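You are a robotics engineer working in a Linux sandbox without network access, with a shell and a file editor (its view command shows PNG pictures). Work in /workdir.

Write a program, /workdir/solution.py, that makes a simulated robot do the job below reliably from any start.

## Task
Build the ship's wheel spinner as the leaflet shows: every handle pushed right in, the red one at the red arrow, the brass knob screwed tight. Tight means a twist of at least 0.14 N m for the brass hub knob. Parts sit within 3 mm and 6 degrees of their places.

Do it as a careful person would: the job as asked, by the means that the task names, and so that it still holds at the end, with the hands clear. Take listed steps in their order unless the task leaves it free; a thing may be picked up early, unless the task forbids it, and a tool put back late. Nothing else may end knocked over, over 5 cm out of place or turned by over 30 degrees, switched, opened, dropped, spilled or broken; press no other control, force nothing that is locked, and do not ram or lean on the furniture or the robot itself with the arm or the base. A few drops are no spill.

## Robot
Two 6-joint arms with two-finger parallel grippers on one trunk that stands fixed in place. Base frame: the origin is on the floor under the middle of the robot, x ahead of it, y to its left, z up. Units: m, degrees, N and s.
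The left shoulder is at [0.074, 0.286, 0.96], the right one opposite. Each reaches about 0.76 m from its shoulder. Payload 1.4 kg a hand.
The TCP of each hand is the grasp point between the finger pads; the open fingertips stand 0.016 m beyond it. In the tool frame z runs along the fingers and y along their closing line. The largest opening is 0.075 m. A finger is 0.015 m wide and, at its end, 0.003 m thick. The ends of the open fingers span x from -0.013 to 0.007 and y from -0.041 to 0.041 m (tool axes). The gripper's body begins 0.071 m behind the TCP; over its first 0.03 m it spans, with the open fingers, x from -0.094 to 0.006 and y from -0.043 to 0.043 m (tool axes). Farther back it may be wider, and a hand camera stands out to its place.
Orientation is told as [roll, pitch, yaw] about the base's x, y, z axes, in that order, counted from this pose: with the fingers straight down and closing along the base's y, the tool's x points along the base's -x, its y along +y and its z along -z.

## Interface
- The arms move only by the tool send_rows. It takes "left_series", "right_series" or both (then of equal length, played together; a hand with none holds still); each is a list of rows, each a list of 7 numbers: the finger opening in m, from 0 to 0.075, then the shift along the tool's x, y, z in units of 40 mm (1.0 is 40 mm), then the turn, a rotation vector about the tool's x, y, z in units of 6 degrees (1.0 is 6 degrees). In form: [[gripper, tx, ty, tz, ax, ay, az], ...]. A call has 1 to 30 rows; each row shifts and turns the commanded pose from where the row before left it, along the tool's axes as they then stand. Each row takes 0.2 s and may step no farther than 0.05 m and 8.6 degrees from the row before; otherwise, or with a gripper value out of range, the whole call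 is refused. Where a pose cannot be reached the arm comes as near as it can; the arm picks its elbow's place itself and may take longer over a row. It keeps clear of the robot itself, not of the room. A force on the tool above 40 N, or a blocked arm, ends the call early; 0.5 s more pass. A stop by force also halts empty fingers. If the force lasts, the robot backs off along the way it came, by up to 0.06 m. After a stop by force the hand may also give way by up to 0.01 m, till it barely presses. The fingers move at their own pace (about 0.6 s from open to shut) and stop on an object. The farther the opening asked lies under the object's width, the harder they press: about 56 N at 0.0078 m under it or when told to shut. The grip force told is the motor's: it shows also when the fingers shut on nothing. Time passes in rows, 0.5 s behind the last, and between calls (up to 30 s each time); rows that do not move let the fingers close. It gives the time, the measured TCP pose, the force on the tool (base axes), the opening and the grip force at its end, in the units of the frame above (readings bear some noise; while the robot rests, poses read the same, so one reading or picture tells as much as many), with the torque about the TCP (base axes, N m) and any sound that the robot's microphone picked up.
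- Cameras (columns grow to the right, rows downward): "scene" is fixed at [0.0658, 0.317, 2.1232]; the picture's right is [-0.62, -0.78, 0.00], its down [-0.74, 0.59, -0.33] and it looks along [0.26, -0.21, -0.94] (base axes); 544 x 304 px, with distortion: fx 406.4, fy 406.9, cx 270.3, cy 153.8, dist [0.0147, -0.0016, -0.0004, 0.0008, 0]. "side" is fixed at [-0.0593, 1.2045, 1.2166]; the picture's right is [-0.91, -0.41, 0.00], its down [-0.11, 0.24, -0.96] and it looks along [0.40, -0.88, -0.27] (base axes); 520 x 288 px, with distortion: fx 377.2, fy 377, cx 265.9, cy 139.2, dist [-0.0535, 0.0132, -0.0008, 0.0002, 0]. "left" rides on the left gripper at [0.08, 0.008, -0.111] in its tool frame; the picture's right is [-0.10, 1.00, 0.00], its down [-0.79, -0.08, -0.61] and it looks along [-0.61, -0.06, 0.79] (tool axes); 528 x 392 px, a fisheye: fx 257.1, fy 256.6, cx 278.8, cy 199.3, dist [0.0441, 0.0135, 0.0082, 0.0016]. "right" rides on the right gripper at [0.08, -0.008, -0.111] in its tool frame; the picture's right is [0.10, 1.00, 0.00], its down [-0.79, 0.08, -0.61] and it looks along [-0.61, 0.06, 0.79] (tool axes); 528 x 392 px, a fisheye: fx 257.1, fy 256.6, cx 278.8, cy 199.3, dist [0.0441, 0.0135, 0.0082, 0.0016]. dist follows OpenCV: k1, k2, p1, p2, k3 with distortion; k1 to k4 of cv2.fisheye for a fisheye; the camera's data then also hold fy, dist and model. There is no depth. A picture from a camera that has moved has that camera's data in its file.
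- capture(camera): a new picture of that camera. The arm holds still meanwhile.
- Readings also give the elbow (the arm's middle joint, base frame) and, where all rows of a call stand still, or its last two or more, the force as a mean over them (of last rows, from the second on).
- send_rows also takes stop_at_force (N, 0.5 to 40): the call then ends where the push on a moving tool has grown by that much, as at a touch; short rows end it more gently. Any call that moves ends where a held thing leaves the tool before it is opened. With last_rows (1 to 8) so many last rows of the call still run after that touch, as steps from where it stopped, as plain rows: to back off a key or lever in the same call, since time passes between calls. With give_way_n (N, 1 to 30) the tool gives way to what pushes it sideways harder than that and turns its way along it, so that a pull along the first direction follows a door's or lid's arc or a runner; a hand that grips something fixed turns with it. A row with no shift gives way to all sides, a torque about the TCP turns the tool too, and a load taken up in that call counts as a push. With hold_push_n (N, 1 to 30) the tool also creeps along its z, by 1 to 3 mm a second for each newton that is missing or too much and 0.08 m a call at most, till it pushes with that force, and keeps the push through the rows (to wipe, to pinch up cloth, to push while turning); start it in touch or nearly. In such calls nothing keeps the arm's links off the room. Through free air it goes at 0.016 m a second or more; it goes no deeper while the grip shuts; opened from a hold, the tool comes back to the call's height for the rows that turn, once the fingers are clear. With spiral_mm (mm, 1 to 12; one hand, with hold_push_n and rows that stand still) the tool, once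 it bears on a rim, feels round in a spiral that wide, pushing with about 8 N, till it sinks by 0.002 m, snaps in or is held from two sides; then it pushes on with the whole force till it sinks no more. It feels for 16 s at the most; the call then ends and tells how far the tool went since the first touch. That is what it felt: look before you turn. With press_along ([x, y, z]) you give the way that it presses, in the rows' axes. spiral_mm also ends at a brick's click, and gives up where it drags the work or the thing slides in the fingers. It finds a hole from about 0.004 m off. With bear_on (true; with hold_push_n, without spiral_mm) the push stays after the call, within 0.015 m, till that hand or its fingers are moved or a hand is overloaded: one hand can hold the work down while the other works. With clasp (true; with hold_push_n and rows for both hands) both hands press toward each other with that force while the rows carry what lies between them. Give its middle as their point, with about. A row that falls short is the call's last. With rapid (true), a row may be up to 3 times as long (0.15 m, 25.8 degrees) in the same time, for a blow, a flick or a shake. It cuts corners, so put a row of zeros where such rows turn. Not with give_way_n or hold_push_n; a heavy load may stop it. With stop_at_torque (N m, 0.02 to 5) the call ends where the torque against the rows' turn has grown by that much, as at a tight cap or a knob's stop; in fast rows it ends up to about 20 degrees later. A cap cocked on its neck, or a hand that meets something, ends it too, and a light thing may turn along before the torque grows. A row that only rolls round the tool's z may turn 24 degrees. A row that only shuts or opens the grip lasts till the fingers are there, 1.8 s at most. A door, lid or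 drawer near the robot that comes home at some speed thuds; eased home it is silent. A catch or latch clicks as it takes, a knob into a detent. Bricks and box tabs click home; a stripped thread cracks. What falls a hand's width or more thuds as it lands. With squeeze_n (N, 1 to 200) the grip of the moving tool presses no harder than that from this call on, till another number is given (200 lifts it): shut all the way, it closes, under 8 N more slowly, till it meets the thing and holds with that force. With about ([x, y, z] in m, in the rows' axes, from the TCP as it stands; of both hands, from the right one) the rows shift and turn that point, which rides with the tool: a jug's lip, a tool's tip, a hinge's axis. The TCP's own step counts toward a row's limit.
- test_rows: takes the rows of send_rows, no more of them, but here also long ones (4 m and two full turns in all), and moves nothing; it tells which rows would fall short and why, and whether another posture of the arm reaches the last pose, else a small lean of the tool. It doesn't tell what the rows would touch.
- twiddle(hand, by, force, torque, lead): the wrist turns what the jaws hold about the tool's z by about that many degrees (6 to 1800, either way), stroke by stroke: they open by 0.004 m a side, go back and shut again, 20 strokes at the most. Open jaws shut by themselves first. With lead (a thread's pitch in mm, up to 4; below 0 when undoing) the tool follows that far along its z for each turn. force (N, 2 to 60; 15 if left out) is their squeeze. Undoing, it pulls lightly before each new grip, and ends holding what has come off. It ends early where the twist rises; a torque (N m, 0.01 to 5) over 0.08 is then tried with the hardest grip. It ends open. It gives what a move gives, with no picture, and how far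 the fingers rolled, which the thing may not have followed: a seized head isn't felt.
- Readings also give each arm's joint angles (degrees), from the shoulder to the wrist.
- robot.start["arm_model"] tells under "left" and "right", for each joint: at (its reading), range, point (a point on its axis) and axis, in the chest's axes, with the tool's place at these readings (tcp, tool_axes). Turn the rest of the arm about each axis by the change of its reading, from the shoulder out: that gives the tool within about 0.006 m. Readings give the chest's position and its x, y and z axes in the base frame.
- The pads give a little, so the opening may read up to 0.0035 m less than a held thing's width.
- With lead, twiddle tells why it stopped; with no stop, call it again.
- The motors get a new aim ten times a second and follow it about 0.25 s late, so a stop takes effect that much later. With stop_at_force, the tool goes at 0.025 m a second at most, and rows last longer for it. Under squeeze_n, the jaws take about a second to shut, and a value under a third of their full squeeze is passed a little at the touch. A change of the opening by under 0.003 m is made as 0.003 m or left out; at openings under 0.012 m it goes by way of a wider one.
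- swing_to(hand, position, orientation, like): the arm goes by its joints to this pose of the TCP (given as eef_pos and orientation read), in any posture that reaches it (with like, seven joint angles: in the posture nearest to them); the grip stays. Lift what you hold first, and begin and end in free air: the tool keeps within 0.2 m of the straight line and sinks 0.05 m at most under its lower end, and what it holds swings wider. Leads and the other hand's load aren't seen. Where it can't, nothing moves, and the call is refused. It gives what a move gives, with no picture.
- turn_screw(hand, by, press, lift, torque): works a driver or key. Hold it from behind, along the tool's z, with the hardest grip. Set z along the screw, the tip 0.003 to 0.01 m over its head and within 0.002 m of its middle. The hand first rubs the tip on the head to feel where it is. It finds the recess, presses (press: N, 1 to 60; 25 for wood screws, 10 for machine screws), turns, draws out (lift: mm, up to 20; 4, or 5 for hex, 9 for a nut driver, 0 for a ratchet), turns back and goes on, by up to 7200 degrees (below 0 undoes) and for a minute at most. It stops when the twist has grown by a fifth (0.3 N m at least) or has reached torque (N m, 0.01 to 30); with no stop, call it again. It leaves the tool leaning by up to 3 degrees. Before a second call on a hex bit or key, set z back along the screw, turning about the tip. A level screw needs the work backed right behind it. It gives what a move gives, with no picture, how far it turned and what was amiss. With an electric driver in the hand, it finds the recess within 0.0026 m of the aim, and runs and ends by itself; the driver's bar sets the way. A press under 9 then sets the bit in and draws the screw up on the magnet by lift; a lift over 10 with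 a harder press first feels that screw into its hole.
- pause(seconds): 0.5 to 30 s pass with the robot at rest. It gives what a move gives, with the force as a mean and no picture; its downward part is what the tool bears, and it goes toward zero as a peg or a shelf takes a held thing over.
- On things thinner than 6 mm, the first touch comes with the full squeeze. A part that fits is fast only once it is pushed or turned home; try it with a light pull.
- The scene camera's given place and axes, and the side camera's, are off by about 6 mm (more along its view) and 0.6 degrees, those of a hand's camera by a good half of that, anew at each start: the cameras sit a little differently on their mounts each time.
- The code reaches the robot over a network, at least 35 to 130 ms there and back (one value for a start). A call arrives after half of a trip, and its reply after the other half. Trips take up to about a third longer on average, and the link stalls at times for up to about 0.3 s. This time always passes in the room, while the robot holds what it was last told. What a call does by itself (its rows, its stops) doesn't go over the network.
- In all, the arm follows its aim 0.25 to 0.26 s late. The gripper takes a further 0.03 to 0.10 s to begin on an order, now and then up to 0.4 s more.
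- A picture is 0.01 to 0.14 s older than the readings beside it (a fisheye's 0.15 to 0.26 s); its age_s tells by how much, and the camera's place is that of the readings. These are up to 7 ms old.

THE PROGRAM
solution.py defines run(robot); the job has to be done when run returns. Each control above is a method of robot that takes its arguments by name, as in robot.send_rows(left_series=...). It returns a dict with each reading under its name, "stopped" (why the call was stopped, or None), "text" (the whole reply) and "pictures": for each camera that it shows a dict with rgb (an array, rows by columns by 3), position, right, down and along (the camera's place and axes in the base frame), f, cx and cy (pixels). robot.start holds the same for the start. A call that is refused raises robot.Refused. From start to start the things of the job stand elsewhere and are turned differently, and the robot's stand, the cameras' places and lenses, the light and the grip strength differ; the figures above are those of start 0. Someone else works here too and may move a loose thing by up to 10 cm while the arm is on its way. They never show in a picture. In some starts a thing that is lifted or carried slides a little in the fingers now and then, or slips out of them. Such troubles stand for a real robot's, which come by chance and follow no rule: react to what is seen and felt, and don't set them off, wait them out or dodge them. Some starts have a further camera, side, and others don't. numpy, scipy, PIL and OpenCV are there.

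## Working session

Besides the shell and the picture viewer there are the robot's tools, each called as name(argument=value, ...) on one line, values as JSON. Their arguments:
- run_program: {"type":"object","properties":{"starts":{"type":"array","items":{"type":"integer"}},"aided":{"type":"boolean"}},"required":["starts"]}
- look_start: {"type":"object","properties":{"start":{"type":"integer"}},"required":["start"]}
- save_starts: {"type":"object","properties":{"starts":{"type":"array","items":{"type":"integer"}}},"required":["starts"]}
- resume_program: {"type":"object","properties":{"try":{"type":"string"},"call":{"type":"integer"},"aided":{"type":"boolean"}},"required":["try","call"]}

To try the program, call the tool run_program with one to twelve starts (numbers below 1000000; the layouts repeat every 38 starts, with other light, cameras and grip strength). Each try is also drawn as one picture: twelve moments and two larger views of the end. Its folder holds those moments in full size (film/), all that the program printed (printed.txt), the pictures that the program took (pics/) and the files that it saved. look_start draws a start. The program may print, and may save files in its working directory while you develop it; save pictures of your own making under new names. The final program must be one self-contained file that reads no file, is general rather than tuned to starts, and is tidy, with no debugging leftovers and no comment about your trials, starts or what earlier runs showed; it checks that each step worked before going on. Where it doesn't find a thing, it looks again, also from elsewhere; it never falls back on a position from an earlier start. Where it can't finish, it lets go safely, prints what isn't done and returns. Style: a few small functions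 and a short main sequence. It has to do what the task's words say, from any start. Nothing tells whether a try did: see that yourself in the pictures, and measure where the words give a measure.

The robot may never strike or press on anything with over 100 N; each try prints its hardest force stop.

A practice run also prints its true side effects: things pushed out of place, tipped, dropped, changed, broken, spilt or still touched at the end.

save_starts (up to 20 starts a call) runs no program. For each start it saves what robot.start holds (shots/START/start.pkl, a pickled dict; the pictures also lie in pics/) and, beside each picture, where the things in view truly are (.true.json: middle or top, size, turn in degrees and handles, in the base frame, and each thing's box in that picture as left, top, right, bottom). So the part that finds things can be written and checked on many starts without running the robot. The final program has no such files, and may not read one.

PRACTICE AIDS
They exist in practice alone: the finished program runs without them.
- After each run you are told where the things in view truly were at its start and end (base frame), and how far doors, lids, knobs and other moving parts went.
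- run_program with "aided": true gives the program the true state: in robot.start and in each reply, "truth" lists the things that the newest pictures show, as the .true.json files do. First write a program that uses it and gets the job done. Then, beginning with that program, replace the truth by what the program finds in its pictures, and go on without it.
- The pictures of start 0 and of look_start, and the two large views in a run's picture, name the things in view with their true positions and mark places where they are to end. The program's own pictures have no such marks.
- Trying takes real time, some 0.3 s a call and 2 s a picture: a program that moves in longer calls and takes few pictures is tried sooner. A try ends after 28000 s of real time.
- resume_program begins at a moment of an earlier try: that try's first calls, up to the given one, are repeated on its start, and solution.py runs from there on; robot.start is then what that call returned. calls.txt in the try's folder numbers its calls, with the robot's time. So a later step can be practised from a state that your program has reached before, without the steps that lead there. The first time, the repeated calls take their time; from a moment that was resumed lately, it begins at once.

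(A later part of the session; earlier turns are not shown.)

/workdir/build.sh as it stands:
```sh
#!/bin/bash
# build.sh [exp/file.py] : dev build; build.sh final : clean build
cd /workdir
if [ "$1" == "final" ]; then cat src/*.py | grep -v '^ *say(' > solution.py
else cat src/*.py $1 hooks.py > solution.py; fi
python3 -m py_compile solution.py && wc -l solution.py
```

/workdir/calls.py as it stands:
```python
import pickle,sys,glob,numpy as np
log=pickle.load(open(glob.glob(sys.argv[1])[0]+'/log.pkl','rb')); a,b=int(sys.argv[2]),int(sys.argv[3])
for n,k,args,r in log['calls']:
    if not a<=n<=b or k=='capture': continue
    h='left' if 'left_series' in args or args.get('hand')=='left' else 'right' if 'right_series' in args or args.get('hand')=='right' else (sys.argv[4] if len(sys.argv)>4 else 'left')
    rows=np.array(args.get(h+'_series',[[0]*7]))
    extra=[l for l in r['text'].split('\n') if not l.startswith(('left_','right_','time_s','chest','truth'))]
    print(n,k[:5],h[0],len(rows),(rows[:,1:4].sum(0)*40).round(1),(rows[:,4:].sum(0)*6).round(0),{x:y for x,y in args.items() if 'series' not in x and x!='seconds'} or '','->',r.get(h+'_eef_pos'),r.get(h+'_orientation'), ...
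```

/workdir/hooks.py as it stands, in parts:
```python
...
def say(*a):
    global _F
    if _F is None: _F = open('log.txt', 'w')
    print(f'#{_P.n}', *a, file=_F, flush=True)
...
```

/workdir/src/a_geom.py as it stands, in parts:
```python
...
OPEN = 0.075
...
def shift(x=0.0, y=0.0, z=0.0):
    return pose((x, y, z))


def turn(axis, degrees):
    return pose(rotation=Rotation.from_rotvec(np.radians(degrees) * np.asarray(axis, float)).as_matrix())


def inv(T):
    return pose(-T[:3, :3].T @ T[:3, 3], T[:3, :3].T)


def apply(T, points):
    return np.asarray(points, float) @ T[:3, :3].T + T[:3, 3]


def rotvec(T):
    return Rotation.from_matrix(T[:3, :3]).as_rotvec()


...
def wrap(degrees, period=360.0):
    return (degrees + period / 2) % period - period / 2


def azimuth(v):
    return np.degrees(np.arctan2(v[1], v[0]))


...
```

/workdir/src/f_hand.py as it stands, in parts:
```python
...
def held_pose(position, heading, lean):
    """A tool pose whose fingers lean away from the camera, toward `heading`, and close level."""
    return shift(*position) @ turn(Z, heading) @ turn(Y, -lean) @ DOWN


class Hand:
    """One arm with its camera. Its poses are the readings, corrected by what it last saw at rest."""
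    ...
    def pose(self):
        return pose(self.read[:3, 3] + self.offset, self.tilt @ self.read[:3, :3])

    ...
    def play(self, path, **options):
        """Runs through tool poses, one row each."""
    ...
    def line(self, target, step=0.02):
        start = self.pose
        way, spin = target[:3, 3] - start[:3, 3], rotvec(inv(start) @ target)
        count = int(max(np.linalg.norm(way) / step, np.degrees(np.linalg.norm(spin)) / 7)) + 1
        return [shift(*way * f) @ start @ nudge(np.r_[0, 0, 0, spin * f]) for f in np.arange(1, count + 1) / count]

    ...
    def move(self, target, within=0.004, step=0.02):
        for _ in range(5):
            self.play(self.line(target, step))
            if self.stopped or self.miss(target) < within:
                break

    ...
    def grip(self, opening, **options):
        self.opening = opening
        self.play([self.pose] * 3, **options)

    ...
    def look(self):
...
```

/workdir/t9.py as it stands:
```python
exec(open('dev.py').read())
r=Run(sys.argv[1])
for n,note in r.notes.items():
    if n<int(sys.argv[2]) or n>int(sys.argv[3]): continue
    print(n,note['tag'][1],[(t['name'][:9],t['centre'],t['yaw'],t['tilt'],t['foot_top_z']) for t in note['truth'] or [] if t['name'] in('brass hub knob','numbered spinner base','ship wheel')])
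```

```bash
cd /workdir; python3 t9.py runs/012_start0 40 121; python3 calls.py runs/012_start0 108 120 left 200; cat runs/012_start0/log.txt | cut -c1-200 | sed -n 8,60p
```

```text
43 left [('numbered ', [0.515, 0.097, 0.797], -84.0, 0, [0.76, 0.835]), ('ship whee', [0.516, 0.097, 0.854], -125.0, 0, [0.842, 0.865]), ('brass hub', [0.625, -0.181, 0.781], -116.0, 0, [0.769, 0.794])]
50 left [('numbered ', [0.515, 0.097, 0.797], -84.0, 0, [0.76, 0.835]), ('ship whee', [0.514, 0.096, 0.839], -125.0, 0, [0.828, 0.851]), ('brass hub', [0.625, -0.181, 0.781], -116.0, 0, [0.769, 0.794])]
56 left [('numbered ', [0.515, 0.097, 0.797], -84.0, 0, [0.76, 0.835]), ('ship whee', [0.513, 0.097, 0.829], -124.0, 14, [0.79, 0.869]), ('brass hub', [0.625, -0.181, 0.781], -116.0, 0, [0.769, 0.794])]
62 right [('numbered ', [0.515, 0.097, 0.797], -84.0, 0, [0.76, 0.835]), ('ship whee', [0.513, 0.097, 0.829], -124.0, 14, [0.79, 0.869]), ('brass hub', [0.625, -0.181, 0.781], -116.0, 0, [0.769, 0.794])]
68 right [('numbered ', [0.515, 0.097, 0.797], -84.0, 0, [0.76, 0.835]), ('ship whee', [0.513, 0.097, 0.829], -124.0, 14, [0.79, 0.869]), ('brass hub', [0.625, -0.181, 0.781], -116.0, 0, [0.769, 0.794])]
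75 right [('numbered ', [0.515, 0.097, 0.797], -84.0, 0, [0.76, 0.835]), ('ship whee', [0.513, 0.097, 0.829], -124.0, 14, [0.79, 0.869]), ('brass hub', [0.625, -0.181, 0.781], -116.0, 0, [0.769, 0.794])]
78 right [('numbered ', [0.515, 0.097, 0.797], -84.0, 0, [0.76, 0.835]), ('ship whee', [0.513, 0.097, 0.829], -124.0, 14, [0.79, 0.869]), ('brass hub', [0.626, -0.181, 0.784], -116.0, 0, [0.771, 0.796])]
82 right [('numbered ', [0.515, 0.097, 0.797], -84.0, 0, [0.76, 0.835]), ('ship whee', [0.513, 0.097, 0.829], -124.0, 14, [0.79, 0.869]), ('brass hub', [0.626, -0.181, 0.832], -116.0, 0, [0.819, 0.845])]
92 left [('numbered ', [0.515, 0.097, 0.797], -84.0, 0, [0.76, 0.835]), ('ship whee', [0.513, 0.097, 0.829], -124.0, 14, [0.79, 0.869]), ('brass hub', [0.41, -0.048, 0.772], -89.0, 0, [0.76, 0.785])]
96 left [('numbered ', [0.515, 0.097, 0.797], -84.0, 0, [0.76, 0.835]), ('ship whee', [0.513, 0.097, 0.829], -124.0, 14, [0.79, 0.869]), ('brass hub', [0.41, -0.048, 0.772], -89.0, 0, [0.76, 0.785])]
103 left [('numbered ', [0.515, 0.097, 0.797], -84.0, 0, [0.76, 0.835]), ('ship whee', [0.513, 0.097, 0.829], -124.0, 14, [0.79, 0.869]), ('brass hub', [0.41, -0.048, 0.772], -89.0, 0, [0.76, 0.785])]
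106 left [('numbered ', [0.515, 0.097, 0.797], -84.0, 0, [0.76, 0.835]), ('ship whee', [0.513, 0.097, 0.829], -124.0, 14, [0.79, 0.869]), ('brass hub', [0.41, -0.047, 0.773], -89.0, 0, [0.76, 0.785])]
109 left [('numbered ', [0.515, 0.097, 0.797], -84.0, 0, [0.76, 0.835]), ('ship whee', [0.513, 0.097, 0.829], -124.0, 14, [0.79, 0.869]), ('brass hub', [0.411, -0.048, 0.823], -89.0, 0, [0.81, 0.835])]
120 left [('numbered ', [0.515, 0.097, 0.797], -84.0, 0, [0.76, 0.835]), ('ship whee', [0.513, 0.097, 0.829], -124.0, 14, [0.79, 0.869]), ('brass hub', [0.509, 0.101, 0.877], -39.0, 2, [0.864, 0.89])]
108 pause l 1 [0 0 0] [0 0 0]  -> [0.4041, -0.0547, 0.8363] [-3.6, -23.1, -43.1] [1.4, -0.2, -3.5] [-0.03, -0.04, 0.05] 0.0305 
110 send_ l 3 [-23.5  -3.5 -55.1] [-0.  0. -0.]  -> [0.4031, -0.0548, 0.8954] [-3.6, -22.8, -43.2] [1.4, -0.8, -3.1] [-0.05, -0.06, -0.01] 0.0305 left joints allow a turn about the tool's z of: [120.0, -120.0]
111 send_ l 10 [-40.6 172.6   3. ] [-17.  -0. -47.]  -> [0.5079, 0.0955, 0.8972] [-5.4, -19.3, 6.8] [-8.7, 4.9, -2.4] [-0.07, -0.03, -0.02] 0.0305 left joints allow a turn about the tool's z of: [150.0, -90.0]
112 send_ r 15 [-103.8  184.3  184.2] [-10. -25. -25.]  -> [0.3965, -0.0018, 0.8674] [0.0, -37.5, 41.1] [3.5, 2.2, 0.5] [-0.03, 0.12, 0.05] 0.0748 right joints allow a turn about the tool's z of: [120.0, -120.0]
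113 send_ r 1 [-2.6 -1.9 -2.8] [ 0. -1. -0.]  -> [0.3986, -0.0046, 0.8689] [-0.5, -38.1, 41.6] [3.8, 3.4, -0.3] [-0.03, 0.06, -0.03] 0.0748 right joints allow a turn about the tool's z of: [120.0, -120.0]
114 send_ l 1 [4.2 1.  8.5] [-1.  0. -0.]  -> [0.505, 0.0969, 0.8886] [-4.6, -18.8, 7.4] [-1.5, 1.0, 0.9] [0.04, 0.04, -0.04] 0.0305 left joints allow a turn about the tool's z of: [150.0, -90.0]
115 send_ l 1 [-1.2 -1.4  1.5] [ 0. -0.  0.]  -> [0.5062, 0.0959, 0.8869] [-4.7, -18.8, 7.3] [-7.0, 4.0, -2.3] [0.07, 0.0, -0.02] 0.0305 left joints allow a turn about the tool's z of: [150.0, -90.0]
116 send_ l 1 [-0.8 -0.4 -0.5] [ 0. -0.  0.]  -> [0.5065, 0.0949, 0.8843] [-4.8, -19.2, 7.3] [7.5, -2.3, -0.1] [-0.04, 0.07, 0.02] 0.0305 left joints allow a turn about the tool's z of: [150.0, -90.0]
117 send_ l 1 [-1.5  0.4 -3.1] [0. 0. 0.]  -> [0.5088, 0.0946, 0.8888] [-5.1, -19.5, 7.4] [-2.9, 1.2, -3.0] [-0.03, -0.06, 0.03] 0.0305 left joints allow a turn about the tool's z of: [150.0, -90.0]
118 send_ l 1 [2.1 1.3 0.3] [-0.  0.  0.]  -> [0.5063, 0.0955, 0.8877] [-4.8, -19.2, 7.4] [-9.7, 4.2, -1.8] [-0.05, -0.07, 0.0] 0.0305 left joints allow a turn about the tool's z of: [150.0, -90.0]
119 pause l 1 [0 0 0] [0 0 0]  -> [0.5073, 0.0956, 0.8888] [-5.0, -19.3, 7.4] [-2.5, 1.3, -0.7] [0.0, -0.02, -0.04] 0.0305 
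#21 miss 0.0021399545226581957
#23 down 0.6655172413793103 [471.8 400.6 791.3] tilt [ 0.1 -0. ] yaw 39.1 [-3.5 75.5  0.9] tilt [ -0.  -10.5] yaw 119.7
#24 width 0.0217
#26 gripped 0.714765100671141 [472.3 400.5 791.7] tilt [0.  0.1] yaw 38.3 [-5.8 75.3 -0.1] tilt [ -0.  -10.4] yaw 120.6
#29 lifted 0.6755852842809364 [470.2 399.5 819.4] tilt [-0.5  0.6] yaw 38.4 [-5.8 75.4 -0. ] tilt [  0.  -10.3] yaw 120.5 [-0.7  0.  -4.8]
#37 held 0.8360655737704918 [521.1 103.3 880.5] tilt [ 0.2 -0.8] yaw -2.2 [-6.3 75.5  1.6] tilt [  0.7 -10. ] yaw 122.7
#37 find_base 0.99 [508.6  92.7 775.4] tilt [-1.1  1.6] yaw 168.4
#37 wheel on base [ -7.7 -10.4 105.6] tilt [-1.7  2.1] yaw -170.7 [ 5.2 -3.2 -1.5]
#43 held 0.8459016393442623 [511.4  94.8 864.7] tilt [-0.2 -0.1] yaw 0.2 [-6.3 75.4  1.4] tilt [  0.6 -10. ] yaw 122.7
#43 base 0.9891304347826086 [509.7  94.5 775.7] tilt [-0.4  0.2] yaw 168.4
#43 wheel on base [-1.4 -0.  89.1] tilt [-0.2  0.2] yaw -168.2 [ 4.1 -2.  -2.2]
#50 held 0.7908496732026143 [510.2  95.3 850.5] tilt [0.1 0.1] yaw 0.0 [-6.3 75.4  1.3] tilt [  0.6 -10. ] yaw 122.6
#50 base 1.0 [511.   96.3 776. ] tilt [ 0.1 -0. ] yaw 168.5
#50 wheel on base [ 0.6  1.  74.5] tilt [ 0.  -0.1] yaw -168.5 [ 5.6 -3.4 -2.3]
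#56 end 0.23511904761904762 1.0 [ 5.4  1.3 59.2] tilt [ 1.8 -0.6] yaw -172.6
#62 board 0.9243697478991597 [ 514.2 -205.8  771.3] tilt [ 0.3 -0.6] yaw -2.7
#62 find knob 0.5294117647058824 [ 627.  -178.5  769. ] tilt [-0.  0.] yaw -2.8
#68 board 0.912 [ 511.6 -206.5  768.4] tilt [0.2 0.1] yaw -2.5
#68 find knob 0.6224489795918368 [ 625.9 -178.5  769. ] tilt [-0.  0.] yaw 0.0
#75 knob 0.66 [ 627.5 -176.9  769. ] tilt [0. 0.] yaw 0.0 in hand [ 0.2  1.1 20.8] tilt [  0.2 -23.9] yaw -168.2
#76 width 0.0307
#78 knob 0.51 [ 630.1 -177.4  769. ] tilt [-0. -0.] yaw -0.0 in hand [-0.7 -0.3 23.5] tilt [ -0.2 -24.2] yaw -168.5
#82 knob 0.52 [ 631.  -176.7  818.4] tilt [-0.   0.2] yaw 0.1 in hand [-1.  -0.9 23.8] tilt [ -0.2 -24.3] yaw -168.5
#86   send_rows stopped: stopped in row 5 (right hand): the force on the tool changed by as much as was asked; the commanded pose now lies on the row's line, as far along as the tool go
#86 down [400.7 -42.4 788.9] tilt [-14.4  19.1] yaw -143.1 [-0.9 -1.7 -2.3]
#92 board 0.9456521739130435 [ 519.3 -219.7  773.5] tilt [-1.2  1. ] yaw 4.1
#92 find knob 0.5925925925925926 [406.9 -56.5 760. ] tilt [-0. -0.] yaw -0.0
#96 board 0.9230769230769231 [ 519.1 -219.3  769.3] tilt [-0.1  0.2] yaw 4.1
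#96 find knob 0.5789473684210527 [405.6 -58.3 760. ] tilt [-0. -0.] yaw 0.0
#103 knob 0.55 [407.  -56.6 760. ] tilt [-0. -0.] yaw 0.0 in hand [ 2.8  0.6 19.4] tilt [ -0.2 -19.4] yaw 133.9
#104 width 0.0305
#106 knob 0.54 [406.2 -57.3 760. ] tilt [-0. -0.] yaw 0.0 in hand [ 3.   0.1 19.8] tilt [ -0.3 -19.7] yaw 133.8
#109 knob 0.37 [405.1 -58.6 810.5] tilt [-0.  0.] yaw -0.0 in hand [ 3.5 -2.3 19.7] tilt [ -0.3 -19.7] yaw 133.8
#113 right at [398.6  -4.6 863.5] tilt [-21.7  24.8] yaw -138.6
#120 left spinner 0.22 0.99 [523.   92.9 774.2] tilt [ 0.5 -2. ] yaw 168.0 wheel [ 3.2  0.8 60.2] tilt [-0.3 -3. ] yaw -168.4
#122 right spinner 0.13 0.0 [516.9  61.9 774.1] tilt [ 1.3 -4.6] yaw 168.4 wheel [ 0.  0. 46.] tilt [-0. -0.] yaw -145.4
#122 prior [-9.4  0.  89.2] mono 0.34 [-11.    0.5  89.2] stereo 0.28 [-10.1   1.2  87.7] tcp [-12.2  -1.5 108.9] [-2.5  1.3 -0.7]
#128 left spinner 0.75 1.0 [519.2  92.1 776.8] tilt [-0.1 -0.3] yaw 168.0 wheel [ 0.1 -0.1 46.4] tilt [0.1 0.4] yaw -168.3
#130 right spinner 0.23 0.16 [489.6  71.9 788.6] tilt [4.1 5.5] yaw 165.9 wheel [ 5.3  3.1 45. ] tilt [-0.9 -1.3] yaw -126.3
#130 prior [ 0.6  0.6 65.3] mono 0.34 [-0.1  0.  65.3] stereo 0.35 [ 2.3  1.3 63.1] tcp [-2.7 -1.3 84.9] [ 6.9 -3.5 -0.7]
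#133 left spinner 0.75 0.99 [518.5  91.9 775.4] tilt [-0.   0.2] yaw 168.0 wheel [ 0.2 -0.  46.4] tilt [0.  0.4] yaw -168.3
#135 right spinner 0.26 0.27 [507.4  87.5 767. ] tilt [ 1.8 -4.7] yaw 168.6 wheel [10.3 14.5 51.6] tilt [ 1.8 -2.2] yaw -162.1
#135 prior [ 0.5  0.6 62.6] mono 0.38 [-0.   0.5 62.6] stereo 0.39 [-1.  -0.  63.4] tcp [-2.8 -1.4 82.2] [1.6 0.1 0.1]
#136 39, 0.2193, 1.1571]
right_eef_pos: [0.3996, -0.004, 0.8704]
right_orientation: [-0.5, -38.4, 41.6]
right_wrist_force: [0.0, 0.2, 0.1]
right_mean force: [-0.52, -0.12, -0.79]
right_torque: [-0.02, 0.03, -0.03]
right_gripper_width: 0.0748
right_gripper_force: 0.0
right_joint angles: [41.2, 20.9, 0.0, 111.4, 9.3, 90.2, -0.4]
right_elbow: [0.146, -0.225, 1.207]
```

```bash
cd /workdir; cat exp/steps.py; for d in runs/009_start0 runs/010_start0 runs/011_start0; do echo $d; tail -25 $d/solution.py | head -1; head -c 2500 $d/log.txt; done
```

```text
def run(robot):
    L = Hand(robot, 'left')
    L.move(held_pose((.51, .10, .88), -24, 20))
    for name, d in (('out', radial(-24)), ('side', radial(66)), ('up', Z)):
        for size, seq in ((.0005, [1] * 6 + [-1] * 8 + [0] * 2), (.002, [1] * 3 + [-1] * 3 + [1, -1, 1, -1])):
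            p0 = L.pose[:3, 3].copy(); cmd = 0; out = []
            for s in seq:
                L.play([shift(*d * size * s) @ L.pose]); cmd += size * s
                e = (L.pose[:3, 3] - p0 - d * cmd) @ np.column_stack([radial(-24), radial(66), Z]) * 1e3
                out.append(f'{cmd*1e3:.1f}:({e[0]:.1f},{e[1]:.1f},{e[2]:.1f})')
            say(name, ' '.join(out))
    for wait in (0, 4):
      for d in (Z, radial(-24), radial(66)):
        p0 = L.pose[:3, 3].copy(); out = []
        for s in (1, -1, 1, -1):
            T = shift(*d * .01 * s) @ L.pose
            L.play(L.line(T, .003) + [T] * wait)
            e = (L.pose[:3, 3] - p0 - d * .01 * (s > 0)) @ np.column_stack([radial(-24), radial(66), Z]) * 1e3
            L.note(robot.pause(seconds=1))
            e2 = (L.pose[:3, 3] - p0 - d * .01 * (s > 0)) @ np.column_stack([radial(-24), radial(66), Z]) * 1e3
            out.append(f'{s}:{e.round(1)}{e2.round(1)}')
        say(wait, ' '.join(out))
runs/009_start0
_fit = fit
#3 find_board 0.97 [ 518.7 -215.1  777. ] tilt [ 1.4 -1.8] yaw -3.0
#3 knob 0.5925925925925926 [ 625.7 -193.   768.9] tilt [0. 0.] yaw -3.0
#6 find_base 1.0 [526.9  91.7 788. ] tilt [-3.4 -1.9] yaw 168.6
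#9 find_wheel 0.95 [485.6 420.9 791.6] tilt [ 2.6 -1. ] yaw 39.2
#9 grip 210 210 1 10 38.43911772046021 27.736444653860367
#13 find_wheel 0.86 [472.1 400.  790.9] tilt [-0.9 -0. ] yaw 39.3
#17 near 0.7704402515723271 [471.8 399.7 791.3] tilt [-0.2  0.3] yaw 39.3
#19 miss 0.000871668149668661
#21 down 0.7269503546099291 [472.1 400.3 791. ] tilt [ 0.1 -0. ] yaw 39.3 [-6.6 76.1 -0.5] tilt [  0.1 -10. ] yaw 119.7
#22 width 0.0221
#24 gripped 0.7306397306397306 [472.9 399.1 791.1] tilt [ 0.2 -0.1] yaw 38.6 [-7.7 75.2 -0.9] tilt [ 0.2 -9.7] yaw 120.5
#27 lifted 0.6632996632996633 [471.2 398.8 816.5] tilt [-0.3  0.4] yaw 38.6 [-7.6 75.2 -0.9] tilt [ 0.3 -9.7] yaw 120.5 [ 1.  -0.2 -5.6]
#33 held 0.8108108108108109 [520.2 103.9 882.2] tilt [0.1 0. ] yaw -0.0 [-7.6 75.2 -1.1] tilt [ 0.3 -9.7] yaw 120.4
#33 find_base 0.99 [508.6  91.9 775.5] tilt [-1.2  1.4] yaw 168.3
#33 wheel on base [ -6.9 -11.4 107.2] tilt [-1.6  1.1] yaw -168.3 [ 5.5 -2.8 -1.2]
#40 held 0.8581081081081081 [510.9  94.8 863.1] tilt [-0.1  0.3] yaw 0.5 [-7.5 75.3 -1.2] tilt [ 0.1 -9.6] yaw 120.1
#40 base 0.9885057471264368 [510.7  96.  776. ] tilt [-0.3  0.1] yaw 168.6
#40 wheel on base [-0.3  1.6 87. ] tilt [-0.1 -0.2] yaw -168.1 [ 1.4 -1.7 -3.5]
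#47 held 0.7676767676767676 [509.3  97.4 846.8] tilt [0.2 0.4] yaw 0.2 [-7.5 75.3 -1.2] tilt [ 0.3 -9.6] yaw 120.0
#47 base 0.989010989010989 [511.2  97.4 775.7] tilt [-0.1  0. ] yaw 168.6
#47 wheel on base [ 1.8  0.5 71.2] tilt [-0.2 -0.5] yaw -168.4 [ 5.1 -3.8 -2.1]
#53 end 0.793002915451895 1.0 [ 0.   0.3 45.8] tilt [-0.1  0.9] yaw -165.9
#54 lean 25
#57 board 0.9166666666666666 [ 514.1 -206.8  771.4] tilt [ 0.3 -0.7] yaw -2.7
#57 find knob 0.8428571428571429 [ 631.6 -177.7  765.9] tilt [-0.1  0.5] yaw -3.0
#62 knob 0.76 [ 630.  -175.3  766. ] tilt [-0.3  1. ] yaw -3.0 in hand [19.2  2.3 46.1] tilt [ -0.4 -25.3] yaw -164.9
#69 knob 0.69 [ 628.  -175.3  768.2] tilt [-0.5 -0.1] yaw -3.0 in hand [ 6.5 -0.1 17.2] tilt [ -0.4 -24.6] yaw -164.9
#70 width 0.0307
#72 knob 0.64 [ 630.7 -174.2  766.5] tilt [-0.1  0.4] yaw -3.0 in hand [ 5.7  0.4 21.2] tilt [  0.  -24.8] yaw -164.8
#77 knob 0.55 [ 629.2 -173.9  817.7] tilt [0.5 0.6] yaw -2.7 in hand [ 6.1 -0.1 20.8] tilt [  0.4 -24.6] yaw -164.8
#83 knob 0.34 [397.7 -47.2 788.9] tilt [ 0.6 -1.2] yaw 23.3 in hand runs/010_start0
def fit(view, guess, model, slack, spans=(8, 4, 2, 2)):
#3 find_board 0.97 [ 518.7 -215.4  777.3] tilt [ 1.3 -1.9] yaw -2.9
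#3 knob 0.5116279069767442 [ 624.4 -191.   769. ] tilt [0. 0.] yaw -2.9
#6 find_base 1.0 [527.1  93.  787.8] tilt [-3.4 -1.8] yaw 168.7
#9 find_wheel 0.95 [486.1 420.7 791.7] tilt [ 2.4 -1.3] yaw 38.9
#9 grip 210 210 1 10 38.7635174357096 28.243152776161747
#12 find_wheel 0.87 [472.5 398.1 791.4] tilt [-0.8  0.2] yaw 39.0
#16 near 0.786833855799373 [472.1 399.6 791.5] tilt [-0.3  0.2] yaw 39.2
#20 miss 0.00043084274370808775
#22 down 0.686411149825784 [472.2 400.6 791.5] tilt [ 0.1 -0.1] yaw 39.6 [-6.5 76.5 -0.1] tilt [ 0.1 -9.9] yaw 119.3
#23 width 0.0218
#25 gripped 0.7119205298013245 [470.8 399.7 791.8] tilt [ 0. -0.] yaw 39.6 [-6.  75.4 -0.2] tilt [  0.  -10.1] yaw 119.3
#28 lifted 0.72 [468.4 399.1 820.2] tilt [-0.4  0. ] yaw 39.8 [-5.9 75.4 -0.1] tilt [  0.1 -10. ] yaw 119.2 [ 0.6  0.5 -4. ]
#36 held 0.85 [521.8 103.8 882.9] tilt [-0.1 -0.1] yaw 0.1 [-5.8 75.4 -0.2] tilt [  0.2 -10. ] yaw 119.0
#36 find_base 0.98 [507.9  92.5 774.7] tilt [-1.3  1.5] yaw 168.4
#36 wheel on base [ -9.1 -10.8 108.7] tilt [-1.5  1.3] yaw -168.3 [-3.6  2.  -2.5]
#43 held 0.8433333333333334 [510.5  94.4 864.8] tilt [-0.1 -0.2] yaw -0.1 [-5.8 75.5 -0.2] tilt [  0.2 -10. ] yaw 118.9
#43 base 1.0 [509.8  95.2 776.1] tilt [-0.1  0.2] yaw 168.4
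#43 wheel on base [-0.7  0.9 88.6] tilt [-0.1  0.4] yaw -168.5 [-2.2  2.  -2.6]
#48 held 0.8205980066445183 [510.5  95.7 851.2] tilt [-0.1 -0.2] yaw 0.2 [-5.8 75.7 -0.2] tilt [ 0.2 -9.9] yaw 118.8
#48 base 1.0 [510.6  96.2 776.1] tilt [-0.   0.2] yaw 168.5
#48 wheel on base [ 0.2  0.6 75.2] tilt [-0.   0.4] yaw -168.3 [ 6.1 -3.2 -2.8]
#53 end 0.7777777777777778 0.9876543209876543 [ 0.2  0.  45.9] tilt [-0.1  0.8] yaw -168.4
#59 board 0.923728813559322 [ 513.7 -206.4  770.3] tilt [ 0.3 -0.6] yaw -2.7
#59 find knob 0.6 [ 626.5 -179.3  769. ] tilt [-0.  0.] yaw -2.9
#64 board 0.928 [ 511.6 -204.7  770. ] tilt [ 0.1 -0.1] yaw -2.5
#64 find knob 0.5656565656565656 [ 625.8 -176.7  769. ] tilt [-0.  0.] yaw 0.0
#71 knob 0.66 [ 625.6 -178.4  769. ] tilt [-0.  0.] yaw -0.0 in hand [ 5.9 -0.6 19.8] tilt [ -0.  -24.3] yaw -168.0
#72 width 0.0307
#74 knob 0.8 [ 628.1 -177.1  769. ] tilt [ 0. -0.] yaw -0.0 in hand [ 4.4  0.2 22.6] tilt [  0.1 -24.2] yaw -167.8
#81 knob 0.46 [ 628.1 -179.2  817.5] tilt [-0.1  0.4] yaw -0.0 in hand [ 4.1 -1.7 22.8] tilt [  0.1 -24.3] yaw -167.8
#85   send_rows stopped: stopped in row 10 (right hand): the force on the tool changed by as much as was askeruns/011_start0
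def fit(view, guess, model, slack, spans=(8, 4, 2, 2)):
#17 out 0.5:(1.5,-0.3,-0.3) 1.0:(2.2,0.1,-0.1) 1.5:(2.4,0.6,-0.2) 2.0:(3.0,1.1,-0.3) 2.5:(3.4,0.7,-0.1) 3.0:(3.5,0.7,0.0) 2.5:(4.0,0.6,0.1) 2.0:(3.0,0.9,-1.4) 1.5:(3.5,0.9,-1.5) 1.0:(3.9,1.4,-1.7) 0.5:(2.1,1.3,-3.6) 0.0:(1.2,1.1,-3.2) -0.5:(1.6,1.0,-3.2) -1.0:(0.8,0.5,-3.9) -1.0:(0.6,0.9,-3.7) -1.0:(0.7,0.9,-3.9)
#27 out 2.0:(1.8,0.1,3.3) 4.0:(2.9,-0.8,3.8) 6.0:(2.7,-0.4,3.9) 4.0:(0.3,0.1,0.6) 2.0:(-0.2,0.6,1.0) 0.0:(-1.0,0.4,1.0) 2.0:(2.5,0.2,3.5) 0.0:(2.0,-0.8,1.6) 2.0:(2.1,-0.1,3.1) 0.0:(1.3,0.3,0.8)
#43 side 0.5:(-0.0,-0.5,-0.1) 1.0:(-0.0,-0.5,0.0) 1.5:(0.3,-0.6,0.0) 2.0:(0.4,-1.1,0.1) 2.5:(-0.4,-0.5,0.4) 3.0:(-0.4,-1.0,0.4) 2.5:(-0.4,-0.5,0.4) 2.0:(-0.2,-0.6,0.3) 1.5:(-0.2,-0.1,0.3) 1.0:(-0.1,-0.2,0.4) 0.5:(-0.1,-0.1,0.7) 0.0:(-0.1,-0.0,0.7) -0.5:(0.1,0.3,0.8) -1.0:(0.1,0.5,0.6) -1.0:(0.1,0.5,0.7) -1.0:(0.1,0.5,0.7)
#53 side 2.0:(-0.0,-1.5,-0.1) 4.0:(-0.3,-2.2,0.2) 6.0:(1.2,-1.8,1.1) 4.0:(0.4,-0.8,0.8) 2.0:(0.3,-0.1,0.6) 0.0:(0.3,0.1,0.4) 2.0:(-0.3,-0.5,-0.1) 0.0:(-1.1,-0.8,-0.8) 2.0:(-1.0,-1.6,-1.5) 0.0:(-1.8,-0.9,-1.1)
#69 up 0.5:(1.5,0.3,1.2) 1.0:(1.6,0.4,0.8) 1.5:(1.6,0.4,0.3) 2.0:(2.8,-0.1,1.4) 2.5:(3.2,0.3,2.0) 3.0:(3.1,0.3,1.7) 2.5:(3.1,0.3,2.2) 2.0:(2.2,-0.3,2.2) 1.5:(2.1,-0.4,2.4) 1.0:(2.2,0.1,2.3) 0.5:(2.2,0.1,2.7) 0.0:(2.2,0.1,3.2) -0.5:(0.8,-0.2,2.2) -1.0:(0.8,-0.2,2.7) -1.0:(0.9,0.1,2.5) -1.0:(2.0,-0.1,3.2)
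#79 up 2.0:(-0.5,-0.2,-1.8) 4.0:(-0.5,-0.0,-1.8) 6.0:(0.8,-0.5,-0.7) 4.0:(-0.9,-0.5,-0.6) 2.0:(-1.2,-0.3,-0.8) 0.0:(-1.3,-0.7,-1.3) 2.0:(-1.3,-1.0,-2.9) 0.0:(-0.0,-0.9,-0.2) 2.0:(0.0,-0.5,-1.4) 0.0:(-0.4,-0.4,-0.7)
#87 0 1:[ 0.9 -0.3 -2.2][ 1.1 -0.2 -1.9] -1:[-0.4  0.7  0.3][-0.5  0.8  0.3] 1:[-0.1 -0.6 -2.1][ 0.1 -0.6 -2. ] -1:[0.2 0.4 1.4][0.1 0.4 1.3]
#95 0 1:[ 1.3 -0.3 -1. ][ 1.3 -0.3 -0.9] -1:[-0.6 -0.1 -3.9][-0.5 -0.2 -3.5] 1:[ 0.7 -1.2 -0.7][ 0.8 -1.2 -0.7] -1:[-0.5 -0.4 -2.9][-0.5 -0.4 -2.9]
#103 0 1:[ 0.6 -0.3  1. ][ 0.7 -0.3  1.1] -1:[0.4 0.4 0.3][0.4 0.3 0.2] 1:[1.  0.1 2.2][1.2 0.2 2.3] -1:[1.5 1.  2.2][1.5 1.  2.2]
#111 4 1:[ 1.3 -0.3 -0.5][ 1.4 -0.2 -0.4] -1:[-2.3 -0.4 -1.1][-2.3 -0.5 -1.1] 1:[-0.3 -0.5 -1.7][-0.2 -0.5 -1.5] -1:[-2.5 -0.2 -0.9][-2.6 -0.3 -0.9]
#119 4 1:[ 1.3 -0.2  2.5][ 1.4 -0.2  2.6] -1:[ 0.1 -0.6  0.8][-0.  -0.7  0.9] 1:[ 2.8 -0.9  3.7][ 2.8 -0.9  3.7] -1:[ 0.7 -0.4  0.2][ 0.7 -0.5  0.2]
#127 4 1:[1.  0.2 0.9][1.1 0.2 1. ] -1:[ 0.8 -0.1  0.5][ 0.8 -0.2  0.6] 1:[ 0.6 -0.2  0.5][ 0.5 -0.1  0.6] -1:[0.5 0.  1.2][ 0.5 -0.1  1.2]
```

```bash
cd /workdir; cat >> hooks.py <<'E'

def restore(robot, run, n):
    log = _pk.load(open(f'/workdir/runs/{run}/log.pkl', 'rb')); hands = []
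    model = _pk.load(open('/workdir/shots/0/start.pkl', 'rb'))
    for name in ('left', 'right'):
        note = [x for x in log['notes'] if x['tag'][1] == name and x['tag'][0] <= n][-1]
        h = Hand.__new__(Hand); h.robot, h.name = robot, name
        h.root = np.array(model["chest position"]) + np.array(model["arm_model"][name]["point"][0]) * [1, 1, 0]
        h.tilt = note['tool'][:3, :3] @ note['read'][:3, :3].T; h.offset = note['tool'][:3, 3] - note['read'][:3, 3]
        h.mount = h.told_mount = note['mount']; h.mounts = [(2, h.mount)] * 30
        rows = [c[2][name + '_series'] for c in log['calls'] if c[0] <= n and name + '_series' in c[2]]
        h.opening = rows[-1][-1][0] if rows else OPEN
        h.note(robot.start); hands.append(h)
    return hands, log
def true(name):
    return next((t for t in _P.truth or [] if t['name'].startswith(name)), None)
E
cat > exp/peck.py <<'E'

def up(T, h): return shift(z=h) @ T
def report(L, tag):
    L.look(); k, b = true('brass'), true('numbered')
    d = (np.array(k['centre']) - b['centre']) * 1e3
    say(tag, 'off', d[:2].round(), 'z', round(k['centre'][2] * 1e3 - 776 - 12.5, 1), 'yaw', k['yaw'], 'tilt', k['tilt'], 'base', b['centre'][:2], b['yaw'], 'read', (L.read[:3, 3] * 1e3).round(1), L.force, L.torque)
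    return d / 1e3, k['centre'][2] - .776 - .0125
def run(robot):
    (L, R), log = restore(robot, '012_start0', 135)
    R.move(held_pose((.33, -.25, .98), 15, 10))
    d, z = report(L, 'start')
    for i in range(8):
        L.play(L.line(shift(-d[0], -d[1], .062 - z) @ L.pose, .003))
        d, z = report(L, 'hover')
        if np.hypot(*d[:2]) > .0011: continue
        L.play(L.line(shift(0, 0, .055 - z) @ L.pose, .002))
        d, z = report(L, 'peck')
        if z < .058: break
        L.play(L.line(shift(0, 0, .004) @ L.pose, .002))
        d, z = report(L, 'back')
    down = lambda: (L.pose[:3, :3].T @ -Z).tolist()
    L.play([L.pose] * 5, hold_push_n=4, press_along=down())
    d, z = report(L, 'press')
    c = apply(L.pose, (.003, 0, .02))
    def spin(T, a): return shift(*c) @ turn(Z, a) @ shift(*-c) @ T
    for i in range(3):
        L.play([spin(L.pose, -a) for a in np.arange(7.5, 31, 7.5)])
        d, z = report(L, 'turn')
E
./build.sh exp/peck.py; sed -n 128,138p runs/012_start0/calls.txt | cut -c1-100
```

```text
676 solution.py
128 146.8 s capture
129 148.9 s pause
130 149.0 s capture
131 151.5 s send_rows
132 152.6 s pause
133 152.7 s capture
134 154.7 s pause
135 154.7 s capture
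136 173.1 s send_rows
137 174.2 s pause
138 174.3 s capture
```

resume_program(try="012_start0", call=135, aided=true)

```text
start 0: the program ran to its end; ended at 174 s after 21 calls; force stops 0; side effects: wheel knob is still touched; picture: runs/014_start0/film.png
truly, at the start (base frame, m): numbered spinner base middle [0.515, 0.097, 0.797], turned -84.0 degrees; ship wheel middle [0.475, 0.397, 0.78], turned -86.0 degrees; wheel handle middle [0.432, -0.152, 0.788], turned 172.0 degrees; wheel handle middle [0.432, -0.277, 0.788], turned 172.0 degrees; wheel handle middle [0.49, -0.152, 0.788], turned 172.0 degrees; red wheel handle middle [0.49, -0.277, 0.788], turned 172.0 degrees; wheel handle middle [0.548, -0.152, 0.788], turned 172.0 degrees; wheel handle middle [0.548, -0.277, 0.788], turned 172.0 degrees; brass hub knob middle [0.625, -0.181, 0.781], turned -116.0 degrees; handle board middle [0.512, -0.215, 0.773], turned -90.0 degrees
truly, at the end (base frame, m): numbered spinner base middle [0.515, 0.097, 0.797], turned -84.0 degrees; ship wheel middle [0.515, 0.097, 0.811], turned -125.0 degrees; wheel handle middle [0.432, -0.152, 0.788], turned 178.0 degrees; wheel handle middle [0.432, -0.277, 0.788], turned 178.0 degrees; wheel handle middle [0.49, -0.152, 0.788], turned 178.0 degrees; red wheel handle middle [0.49, -0.277, 0.788], turned 178.0 degrees; wheel handle middle [0.548, -0.152, 0.788], turned 178.0 degrees; wheel handle middle [0.548, -0.277, 0.788], turned 178.0 degrees; brass hub knob middle [0.515, 0.097, 0.843], turned -130.0 degrees; spinner leaflet middle [0.77, 0.08, 0.893], turned -90.0 degrees; handle board middle [0.512, -0.215, 0.773], turned -90.0 degrees; wheel board middle [0.499, 0.446, 0.771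], turned -89.0 degrees; striped menu card middle [0.744, 0.456, 0.802], turned -55.0 degrees
calls 21 cpu 0 robot time 174.2
```

```bash
cd /workdir; cat runs/014_start0/log.txt; python3 calls.py runs/014_start0 1 30 left 100 | grep -v pause | cut -c1-220
```

```text
#3 start off [2. 0.] z 61.5 yaw -40.0 tilt 0 base [0.515, 0.097] -84.0 read [515.2  92.  862. ] [ 0.6 -0.4 -0.2] [-0.09  0.07 -0.02]
#6 hover off [0. 1.] z 58.5 yaw -40.0 tilt 1 base [0.515, 0.097] -84.0 read [512.9  92.2 860. ] [ 5.9 -3.1 -1.5] [-0.05  0.08 -0.02]
#9 peck off [1. 1.] z 57.5 yaw -40.0 tilt 0 base [0.515, 0.097] -84.0 read [513.5  92.  857.7] [ 3.3 -1.7  0. ] [-0.06  0.08 -0.04]
#12 press off [0. 0.] z 54.5 yaw -40.0 tilt 0 base [0.515, 0.098] -84.0 read [513.2  92.5 854.4] [ 3.8 -1.7  5.5] [ 0.08  0.18 -0.01]
#15 turn off [0. 0.] z 54.5 yaw -69.0 tilt 0 base [0.515, 0.098] -84.0 read [511.6  94.  854.2] [ 3.9 -2.1  7.3] [-0.06  0.45  0.07]
#18 turn off [0. 0.] z 54.5 yaw -99.0 tilt 0 base [0.515, 0.098] -84.0 read [511.6  96.5 854.1] [ 2.3 -0.4  7.2] [0.07 0.31 0.09]
#21 turn off [0. 0.] z 54.5 yaw -130.0 tilt 0 base [0.515, 0.097] -84.0 read [513.4  99.4 853.7] [ 2.9 -0.8  3.9] [ 0.01 -0.02  0.1 ]
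1 send_ r 15 [  99.  -169.3 -200.5] [ 5. 23. 26.]  -> [0.3303, -0.2488, 0.9923] [6.4, -13.8, 13.9] [1.8, 0.2, -0.9] [0.01, -0.08, -0.05] 0.0748 right joints allow a turn about the tool's z of: [130.0, -110.0]
4 send_ l 1 [ 1.7  0.2 -1.2] [-0. -0. -0.]  -> [0.5129, 0.0921, 0.8601] [-4.6, -21.1, 7.3] [7.0, -3.0, -1.1] [-0.02, 0.08, 0.03] 0.0305 left joints allow a turn about the tool's z of: [150.0, -90.0]
7 send_ l 2 [1.3 0.3 3.3] [-0.  0.  0.]  -> [0.5135, 0.092, 0.8577] [-4.8, -21.3, 7.3] [3.9, -1.6, 0.2] [-0.01, 0.07, 0.0] 0.0305 left joints allow a turn about the tool's z of: [150.0, -90.0]
10 send_ l 5 [0. 0. 0.] [ 0. -0. -0.] {'hold_push_n': 4, 'press_along': [0.338475662374493, 0.0003671799108205645, 0.9409750746747018]} -> [0.5132, 0.0924, 0.8543] [-4.7, -21.2, 7.3] [5.5, -2.0, 6.8] [0.08, 0.13, 0.03] 0
13 send_ l 4 [-0.2  2.  -0.1] [10. -0. 28.]  -> [0.5117, 0.0941, 0.8542] [-3.4, -23.2, -22.1] [4.8, -1.9, 9.2] [-0.04, 0.4, 0.08] 0.0304 left joints allow a turn about the tool's z of: [120.0, -120.0]
16 send_ l 4 [ 0.3  2.9 -0.3] [10. -0. 28.]  -> [0.5116, 0.0964, 0.8543] [-1.5, -24.0, -52.7] [3.4, -1.1, 7.9] [-0.06, 0.43, 0.1] 0.0304 left joints allow a turn about the tool's z of: [90.0, -150.0]
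19 send_ l 4 [ 0.9  3.3 -0.4] [10.  0. 28.]  -> [0.5134, 0.0994, 0.8536] [0.8, -23.4, -83.6] [-10.6, 3.5, 0.1] [-0.12, -0.07, 0.11] 0.0305 left joints allow a turn about the tool's z of: [50.0, -180.0]
```

```bash
cd /workdir; cat > exp/screw.py <<'E'

def up(T, h): return shift(z=h) @ T
def report(L, tag):
    L.look(); k, b = true('brass'), true('numbered')
    d = (np.array(k['centre']) - b['centre']) * 1e3
    say(tag, 'off', d[:2].round(), 'z', round(k['centre'][2] * 1e3 - 776 - 12.5, 1), 'yaw', k['yaw'], 'tilt', k['tilt'], 'base', b['centre'][:2], b['yaw'], 'read', (L.read[:3, 3] * 1e3).round(1), L.force, L.torque)
    return d / 1e3, k['centre'][2] - .776 - .0125
def run(robot):
    (L, R), log = restore(robot, '012_start0', 135)
    c = apply(L.pose, (.003, 0, .02)); T0 = L.pose
    def spin(T, a): return shift(*c) @ turn(Z, a) @ shift(*-c) @ T
    def rows(a0, a1, dz=0):
        P = [spin(T0, a) for a in np.linspace(a0, a1, 13)]
        steps = [inv(a) @ up(b, dz / 12) for a, b in zip(P, P[1:])]
        return [[float(v) for v in (L.opening, *s[:3, 3] / .04, *np.degrees(rotvec(s)) / 6)] for s in steps]
    z0 = .0545
    for i in range(30):
        L.grip(.043)
        L.note(robot.send_rows(left_series=rows(0, 100)))
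        L.grip(0)
        L.note(robot.send_rows(left_series=rows(100, 0, -.0005), stop_at_torque=.2))
        stopped = L.stopped; say('stroke', i, L.torque, L.force, L.width, (L.read[:3, 3] * 1e3).round(1), [l for l in robot.last['text'].split('\n') if 'sound' in l or 'hear' in l])
        if i % 3 == 0 or stopped: d, z = report(L, 'turn')
        if stopped: break
E
./build.sh exp/screw.py; tail -3 runs/014_start0/calls.txt
```

```text
672 solution.py
154 173.1 s send_rows
155 174.2 s pause
156 174.3 s capture
```

resume_program(try="014_start0", call=156, aided=true)

```text
start 0: the program ran to its end; ended at 375 s after 90 calls; force stops 0; side effects: wheel rim is still touched; wheel knob is still touched; picture: runs/015_start0/film.png
truly, at the start (base frame, m): numbered spinner base middle [0.515, 0.097, 0.797], turned -84.0 degrees; ship wheel middle [0.475, 0.397, 0.78], turned -86.0 degrees; wheel handle middle [0.432, -0.152, 0.788], turned 172.0 degrees; wheel handle middle [0.432, -0.277, 0.788], turned 172.0 degrees; wheel handle middle [0.49, -0.152, 0.788], turned 172.0 degrees; red wheel handle middle [0.49, -0.277, 0.788], turned 172.0 degrees; wheel handle middle [0.548, -0.152, 0.788], turned 172.0 degrees; wheel handle middle [0.548, -0.277, 0.788], turned 172.0 degrees; brass hub knob middle [0.625, -0.181, 0.781], turned -116.0 degrees; handle board middle [0.512, -0.215, 0.773], turned -90.0 degrees
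truly, at the end (base frame, m): numbered spinner base middle [0.519, 0.099, 0.797], turned -86.0 degrees; ship wheel middle [0.519, 0.099, 0.811], turned -18.0 degrees; wheel handle middle [0.432, -0.152, 0.788], turned 178.0 degrees; wheel handle middle [0.432, -0.277, 0.788], turned 178.0 degrees; wheel handle middle [0.49, -0.152, 0.788], turned 178.0 degrees; red wheel handle middle [0.49, -0.277, 0.788], turned 178.0 degrees; wheel handle middle [0.548, -0.152, 0.788], turned 178.0 degrees; wheel handle middle [0.548, -0.277, 0.788], turned 178.0 degrees; brass hub knob middle [0.519, 0.099, 0.837], turned -127.0 degrees; spinner leaflet middle [0.77, 0.08, 0.893], turned -90.0 degrees; handle board middle [0.512, -0.215, 0.773], turned -90.0 degrees; wheel board middle [0.499, 0.446, 0.771], turned -89.0 degrees; striped menu card middle [0.744, 0.456, 0.802], turned -55.0 degrees
calls 90 cpu 1 robot time 375.1
```

```bash
cd /workdir; cat runs/015_start0/log.txt | cut -c1-250
```

```text
#4 stroke 0 [-0.11  0.05  0.1 ] [-10.    2.5   0.1] 0.0305 [514.   96.6 851.5] []
#6 turn off [0. 0.] z 53.5 yaw 133.0 tilt 0 base [0.515, 0.098] -84.0 read [514.   96.6 851.6] [-8.2  2.6  0.2] [-0.06  0.23  0.02]
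#10 stroke 1 [-0.1   0.55  0.05] [ 1.4 -0.9  3.2] 0.0309 [514.   96.7 852.6] []
#14 stroke 2 [-0.09  0.04  0.15] [-11.1   2.9   0.5] 0.0308 [514.   96.2 850.9] []
#18 stroke 3 [-0.22  0.11  0.1 ] [-9.   3.7  0.5] 0.0302 [514.   96.2 850.8] []
#20 turn off [0. 0.] z 52.5 yaw -163.0 tilt 0 base [0.515, 0.098] -84.0 read [514.1  96.2 850.9] [-8.4  1.6  0.8] [-0.21  0.17  0.07]
#24 stroke 4 [-0.01 -0.07  0.12] [-11.6   2.9   3.1] 0.0307 [514.3  95.  849.8] []
#28 stroke 5 [0.11 0.38 0.08] [ 2.3 -2.2  5.1] 0.0309 [514.4  95.3 848.9] []
#32 stroke 6 [-0.11 -0.53  0.07] [-12.3   2.9  -0.6] 0.0307 [514.6  94.3 848.4] []
#34 turn off [0. 0.] z 51.5 yaw -96.0 tilt 0 base [0.515, 0.098] -84.0 read [514.7  94.2 848.6] [-10.7   2.5   0. ] [-0.16 -0.3   0.09]
#38 stroke 7 [-0.08  0.12  0.1 ] [-10.5   1.7   0.7] 0.0302 [514.8  94.5 847.8] []
#42 stroke 8 [ 0.03 -0.09  0.07] [-11.6   1.4   1.7] 0.0302 [514.8  92.9 847.6] []
#46 stroke 9 [0.09 0.03 0.1 ] [-5.8 -1.1  1. ] 0.0309 [514.9  92.6 846.5] []
#48 turn off [0. 0.] z 50.5 yaw -25.0 tilt 0 base [0.515, 0.097] -84.0 read [515.   92.7 846.5] [-7.  -0.8  1. ] [0.11 0.04 0.08]
#52 stroke 10 [ 0.08 -0.23  0.1 ] [-13.5   1.6  -1. ] 0.0305 [515.9  92.8 846.4] []
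#56 stroke 11 [0.23 0.08 0.11] [ 5.7 -4.5  5.3] 0.0302 [516.8  93.5 844.4] []
#60 stroke 12 [-0.02 -0.13  0.07] [-12.9   1.1   0.7] 0.0305 [516.5  92.7 844. ] []
#62 turn off [0. 0.] z 49.5 yaw 40.0 tilt 0 base [0.517, 0.097] -85.0 read [516.6  92.6 844.2] [-5.9 -0.2  1.9] [ 0.05 -0.21  0.09]
#66 stroke 13 [ 0.07 -0.02  0.13] [-11.6   0.9  -0.4] 0.0309 [516.9  92.4 843.6] []
#70 stroke 14 [0.12 0.01 0.11] [ 3.3 -4.   4.7] 0.0302 [517.8  91.1 844. ] []
#74 stroke 15 [ 0.16 -0.02  0.13] [-12.8   1.2   1. ] 0.0301 [518.7  90.4 843.1] []
#76 turn off [0. 0.] z 48.5 yaw 106.0 tilt 0 base [0.519, 0.099] -86.0 read [518.8  90.6 843.1] [-8.6  0.5  1.2] [ 0.1  -0.12  0.1 ]
#80 stroke 16 [ 0.04 -0.3   0.16] [-12.6   3.2   1.9] 0.0308 [518.3  97.6 842.4] []
#84 stroke 17 [ 0.12 -0.21  0.15] [-6.7  2.1  4.5] 0.0309 [518.6  97.  842.4] []
#88   send_rows stopped: stopped in row 6 (left hand): the torque grew by the amount asked; the commanded pose is now the measured one
#88 stroke 18 [ 0.15 -0.01 -0.04] [ 2.2 -0.5  1. ] 0.0302 [522.7  93.1 844.5] []
#90 turn off [0. 0.] z 48.5 yaw -127.0 tilt 0 base [0.519, 0.099] -86.0 read [522.7  93.1 844.5] [ 1.8 -0.8  1.9] [ 0.06  0.02 -0.06]
```

```bash
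cd /workdir; cat > exp/screw.py <<'E'

def up(T, h): return shift(z=h) @ T
def report(L, tag):
    L.look(); k, b = true('brass'), true('numbered')
    d = (np.array(k['centre']) - b['centre']) * 1e3
    say(tag, 'z', k['foot_top_z'], 'yaw', k['yaw'], 'tilt', k['tilt'], 'base', b['centre'][:2], b['yaw'], 'wheel', true('ship')['yaw'], 'read', (L.read[:3, 3] * 1e3).round(1), L.force, L.torque)
def run(robot):
    (L, R), log = restore(robot, '012_start0', 135)
    L.grip(.043)
    T0 = L.pose; T0[2, 3] += .848 - L.read[2, 3]
    c = apply(T0, (.003, 0, .02))
    def spin(T, a): return shift(*c) @ turn(Z, a) @ shift(*-c) @ T
    stops = 0
    for i in range(14):
        L.grip(.043)
        L.play([spin(up(T0, -.00015 * i), a) for a in np.linspace(wrap(azimuth(L.pose[:3, 1]) - azimuth(T0[:3, 1])), 100, 14)])
        L.grip(0)
        L.play([spin(L.pose, -a) for a in np.linspace(0, 100, 21)[1:]], stop_at_torque=.2)
        stops += bool(L.stopped); say('stroke', i, L.torque, L.force, L.width, wrap(azimuth(L.pose[:3, 1]) - azimuth(T0[:3, 1])), [l for l in robot.last['text'].split('\n') if not l.startswith(('left', 'right', 'time', 'chest', 'truth'))])
        report(L, 'turn')
        if stops > 1: break
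    L.grip(.043)
    L.move(up(L.pose, .03)); report(L, 'end')
E
./build.sh exp/screw.py
```

```text
671 solution.py
```

resume_program(try="015_start0", call=232, aided=true)

```text
start 0: the program ran to its end; ended at 435 s after 48 calls; force stops 0; side effects: none; picture: runs/016_start0/film.png
truly, at the start (base frame, m): numbered spinner base middle [0.515, 0.097, 0.797], turned -84.0 degrees; ship wheel middle [0.475, 0.397, 0.78], turned -86.0 degrees; wheel handle middle [0.432, -0.152, 0.788], turned 172.0 degrees; wheel handle middle [0.432, -0.277, 0.788], turned 172.0 degrees; wheel handle middle [0.49, -0.152, 0.788], turned 172.0 degrees; red wheel handle middle [0.49, -0.277, 0.788], turned 172.0 degrees; wheel handle middle [0.548, -0.152, 0.788], turned 172.0 degrees; wheel handle middle [0.548, -0.277, 0.788], turned 172.0 degrees; brass hub knob middle [0.625, -0.181, 0.781], turned -116.0 degrees; handle board middle [0.512, -0.215, 0.773], turned -90.0 degrees
truly, at the end (base frame, m): numbered spinner base middle [0.521, 0.093, 0.797], turned -84.0 degrees; ship wheel middle [0.52, 0.094, 0.811], turned -74.0 degrees; wheel handle middle [0.432, -0.152, 0.788], turned 178.0 degrees; wheel handle middle [0.432, -0.277, 0.788], turned 178.0 degrees; wheel handle middle [0.49, -0.152, 0.788], turned 178.0 degrees; red wheel handle middle [0.49, -0.277, 0.788], turned 178.0 degrees; wheel handle middle [0.548, -0.152, 0.788], turned 178.0 degrees; wheel handle middle [0.548, -0.277, 0.788], turned 178.0 degrees; brass hub knob middle [0.521, 0.093, 0.836], turned -36.0 degrees; spinner leaflet middle [0.77, 0.08, 0.893], turned -90.0 degrees; handle board middle [0.512, -0.215, 0.773], turned -90.0 degrees; wheel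 board middle [0.499, 0.446, 0.771], turned -89.0 degrees; striped menu card middle [0.744, 0.456, 0.802], turned -55.0 degrees
calls 48 cpu 0 robot time 435.4
```

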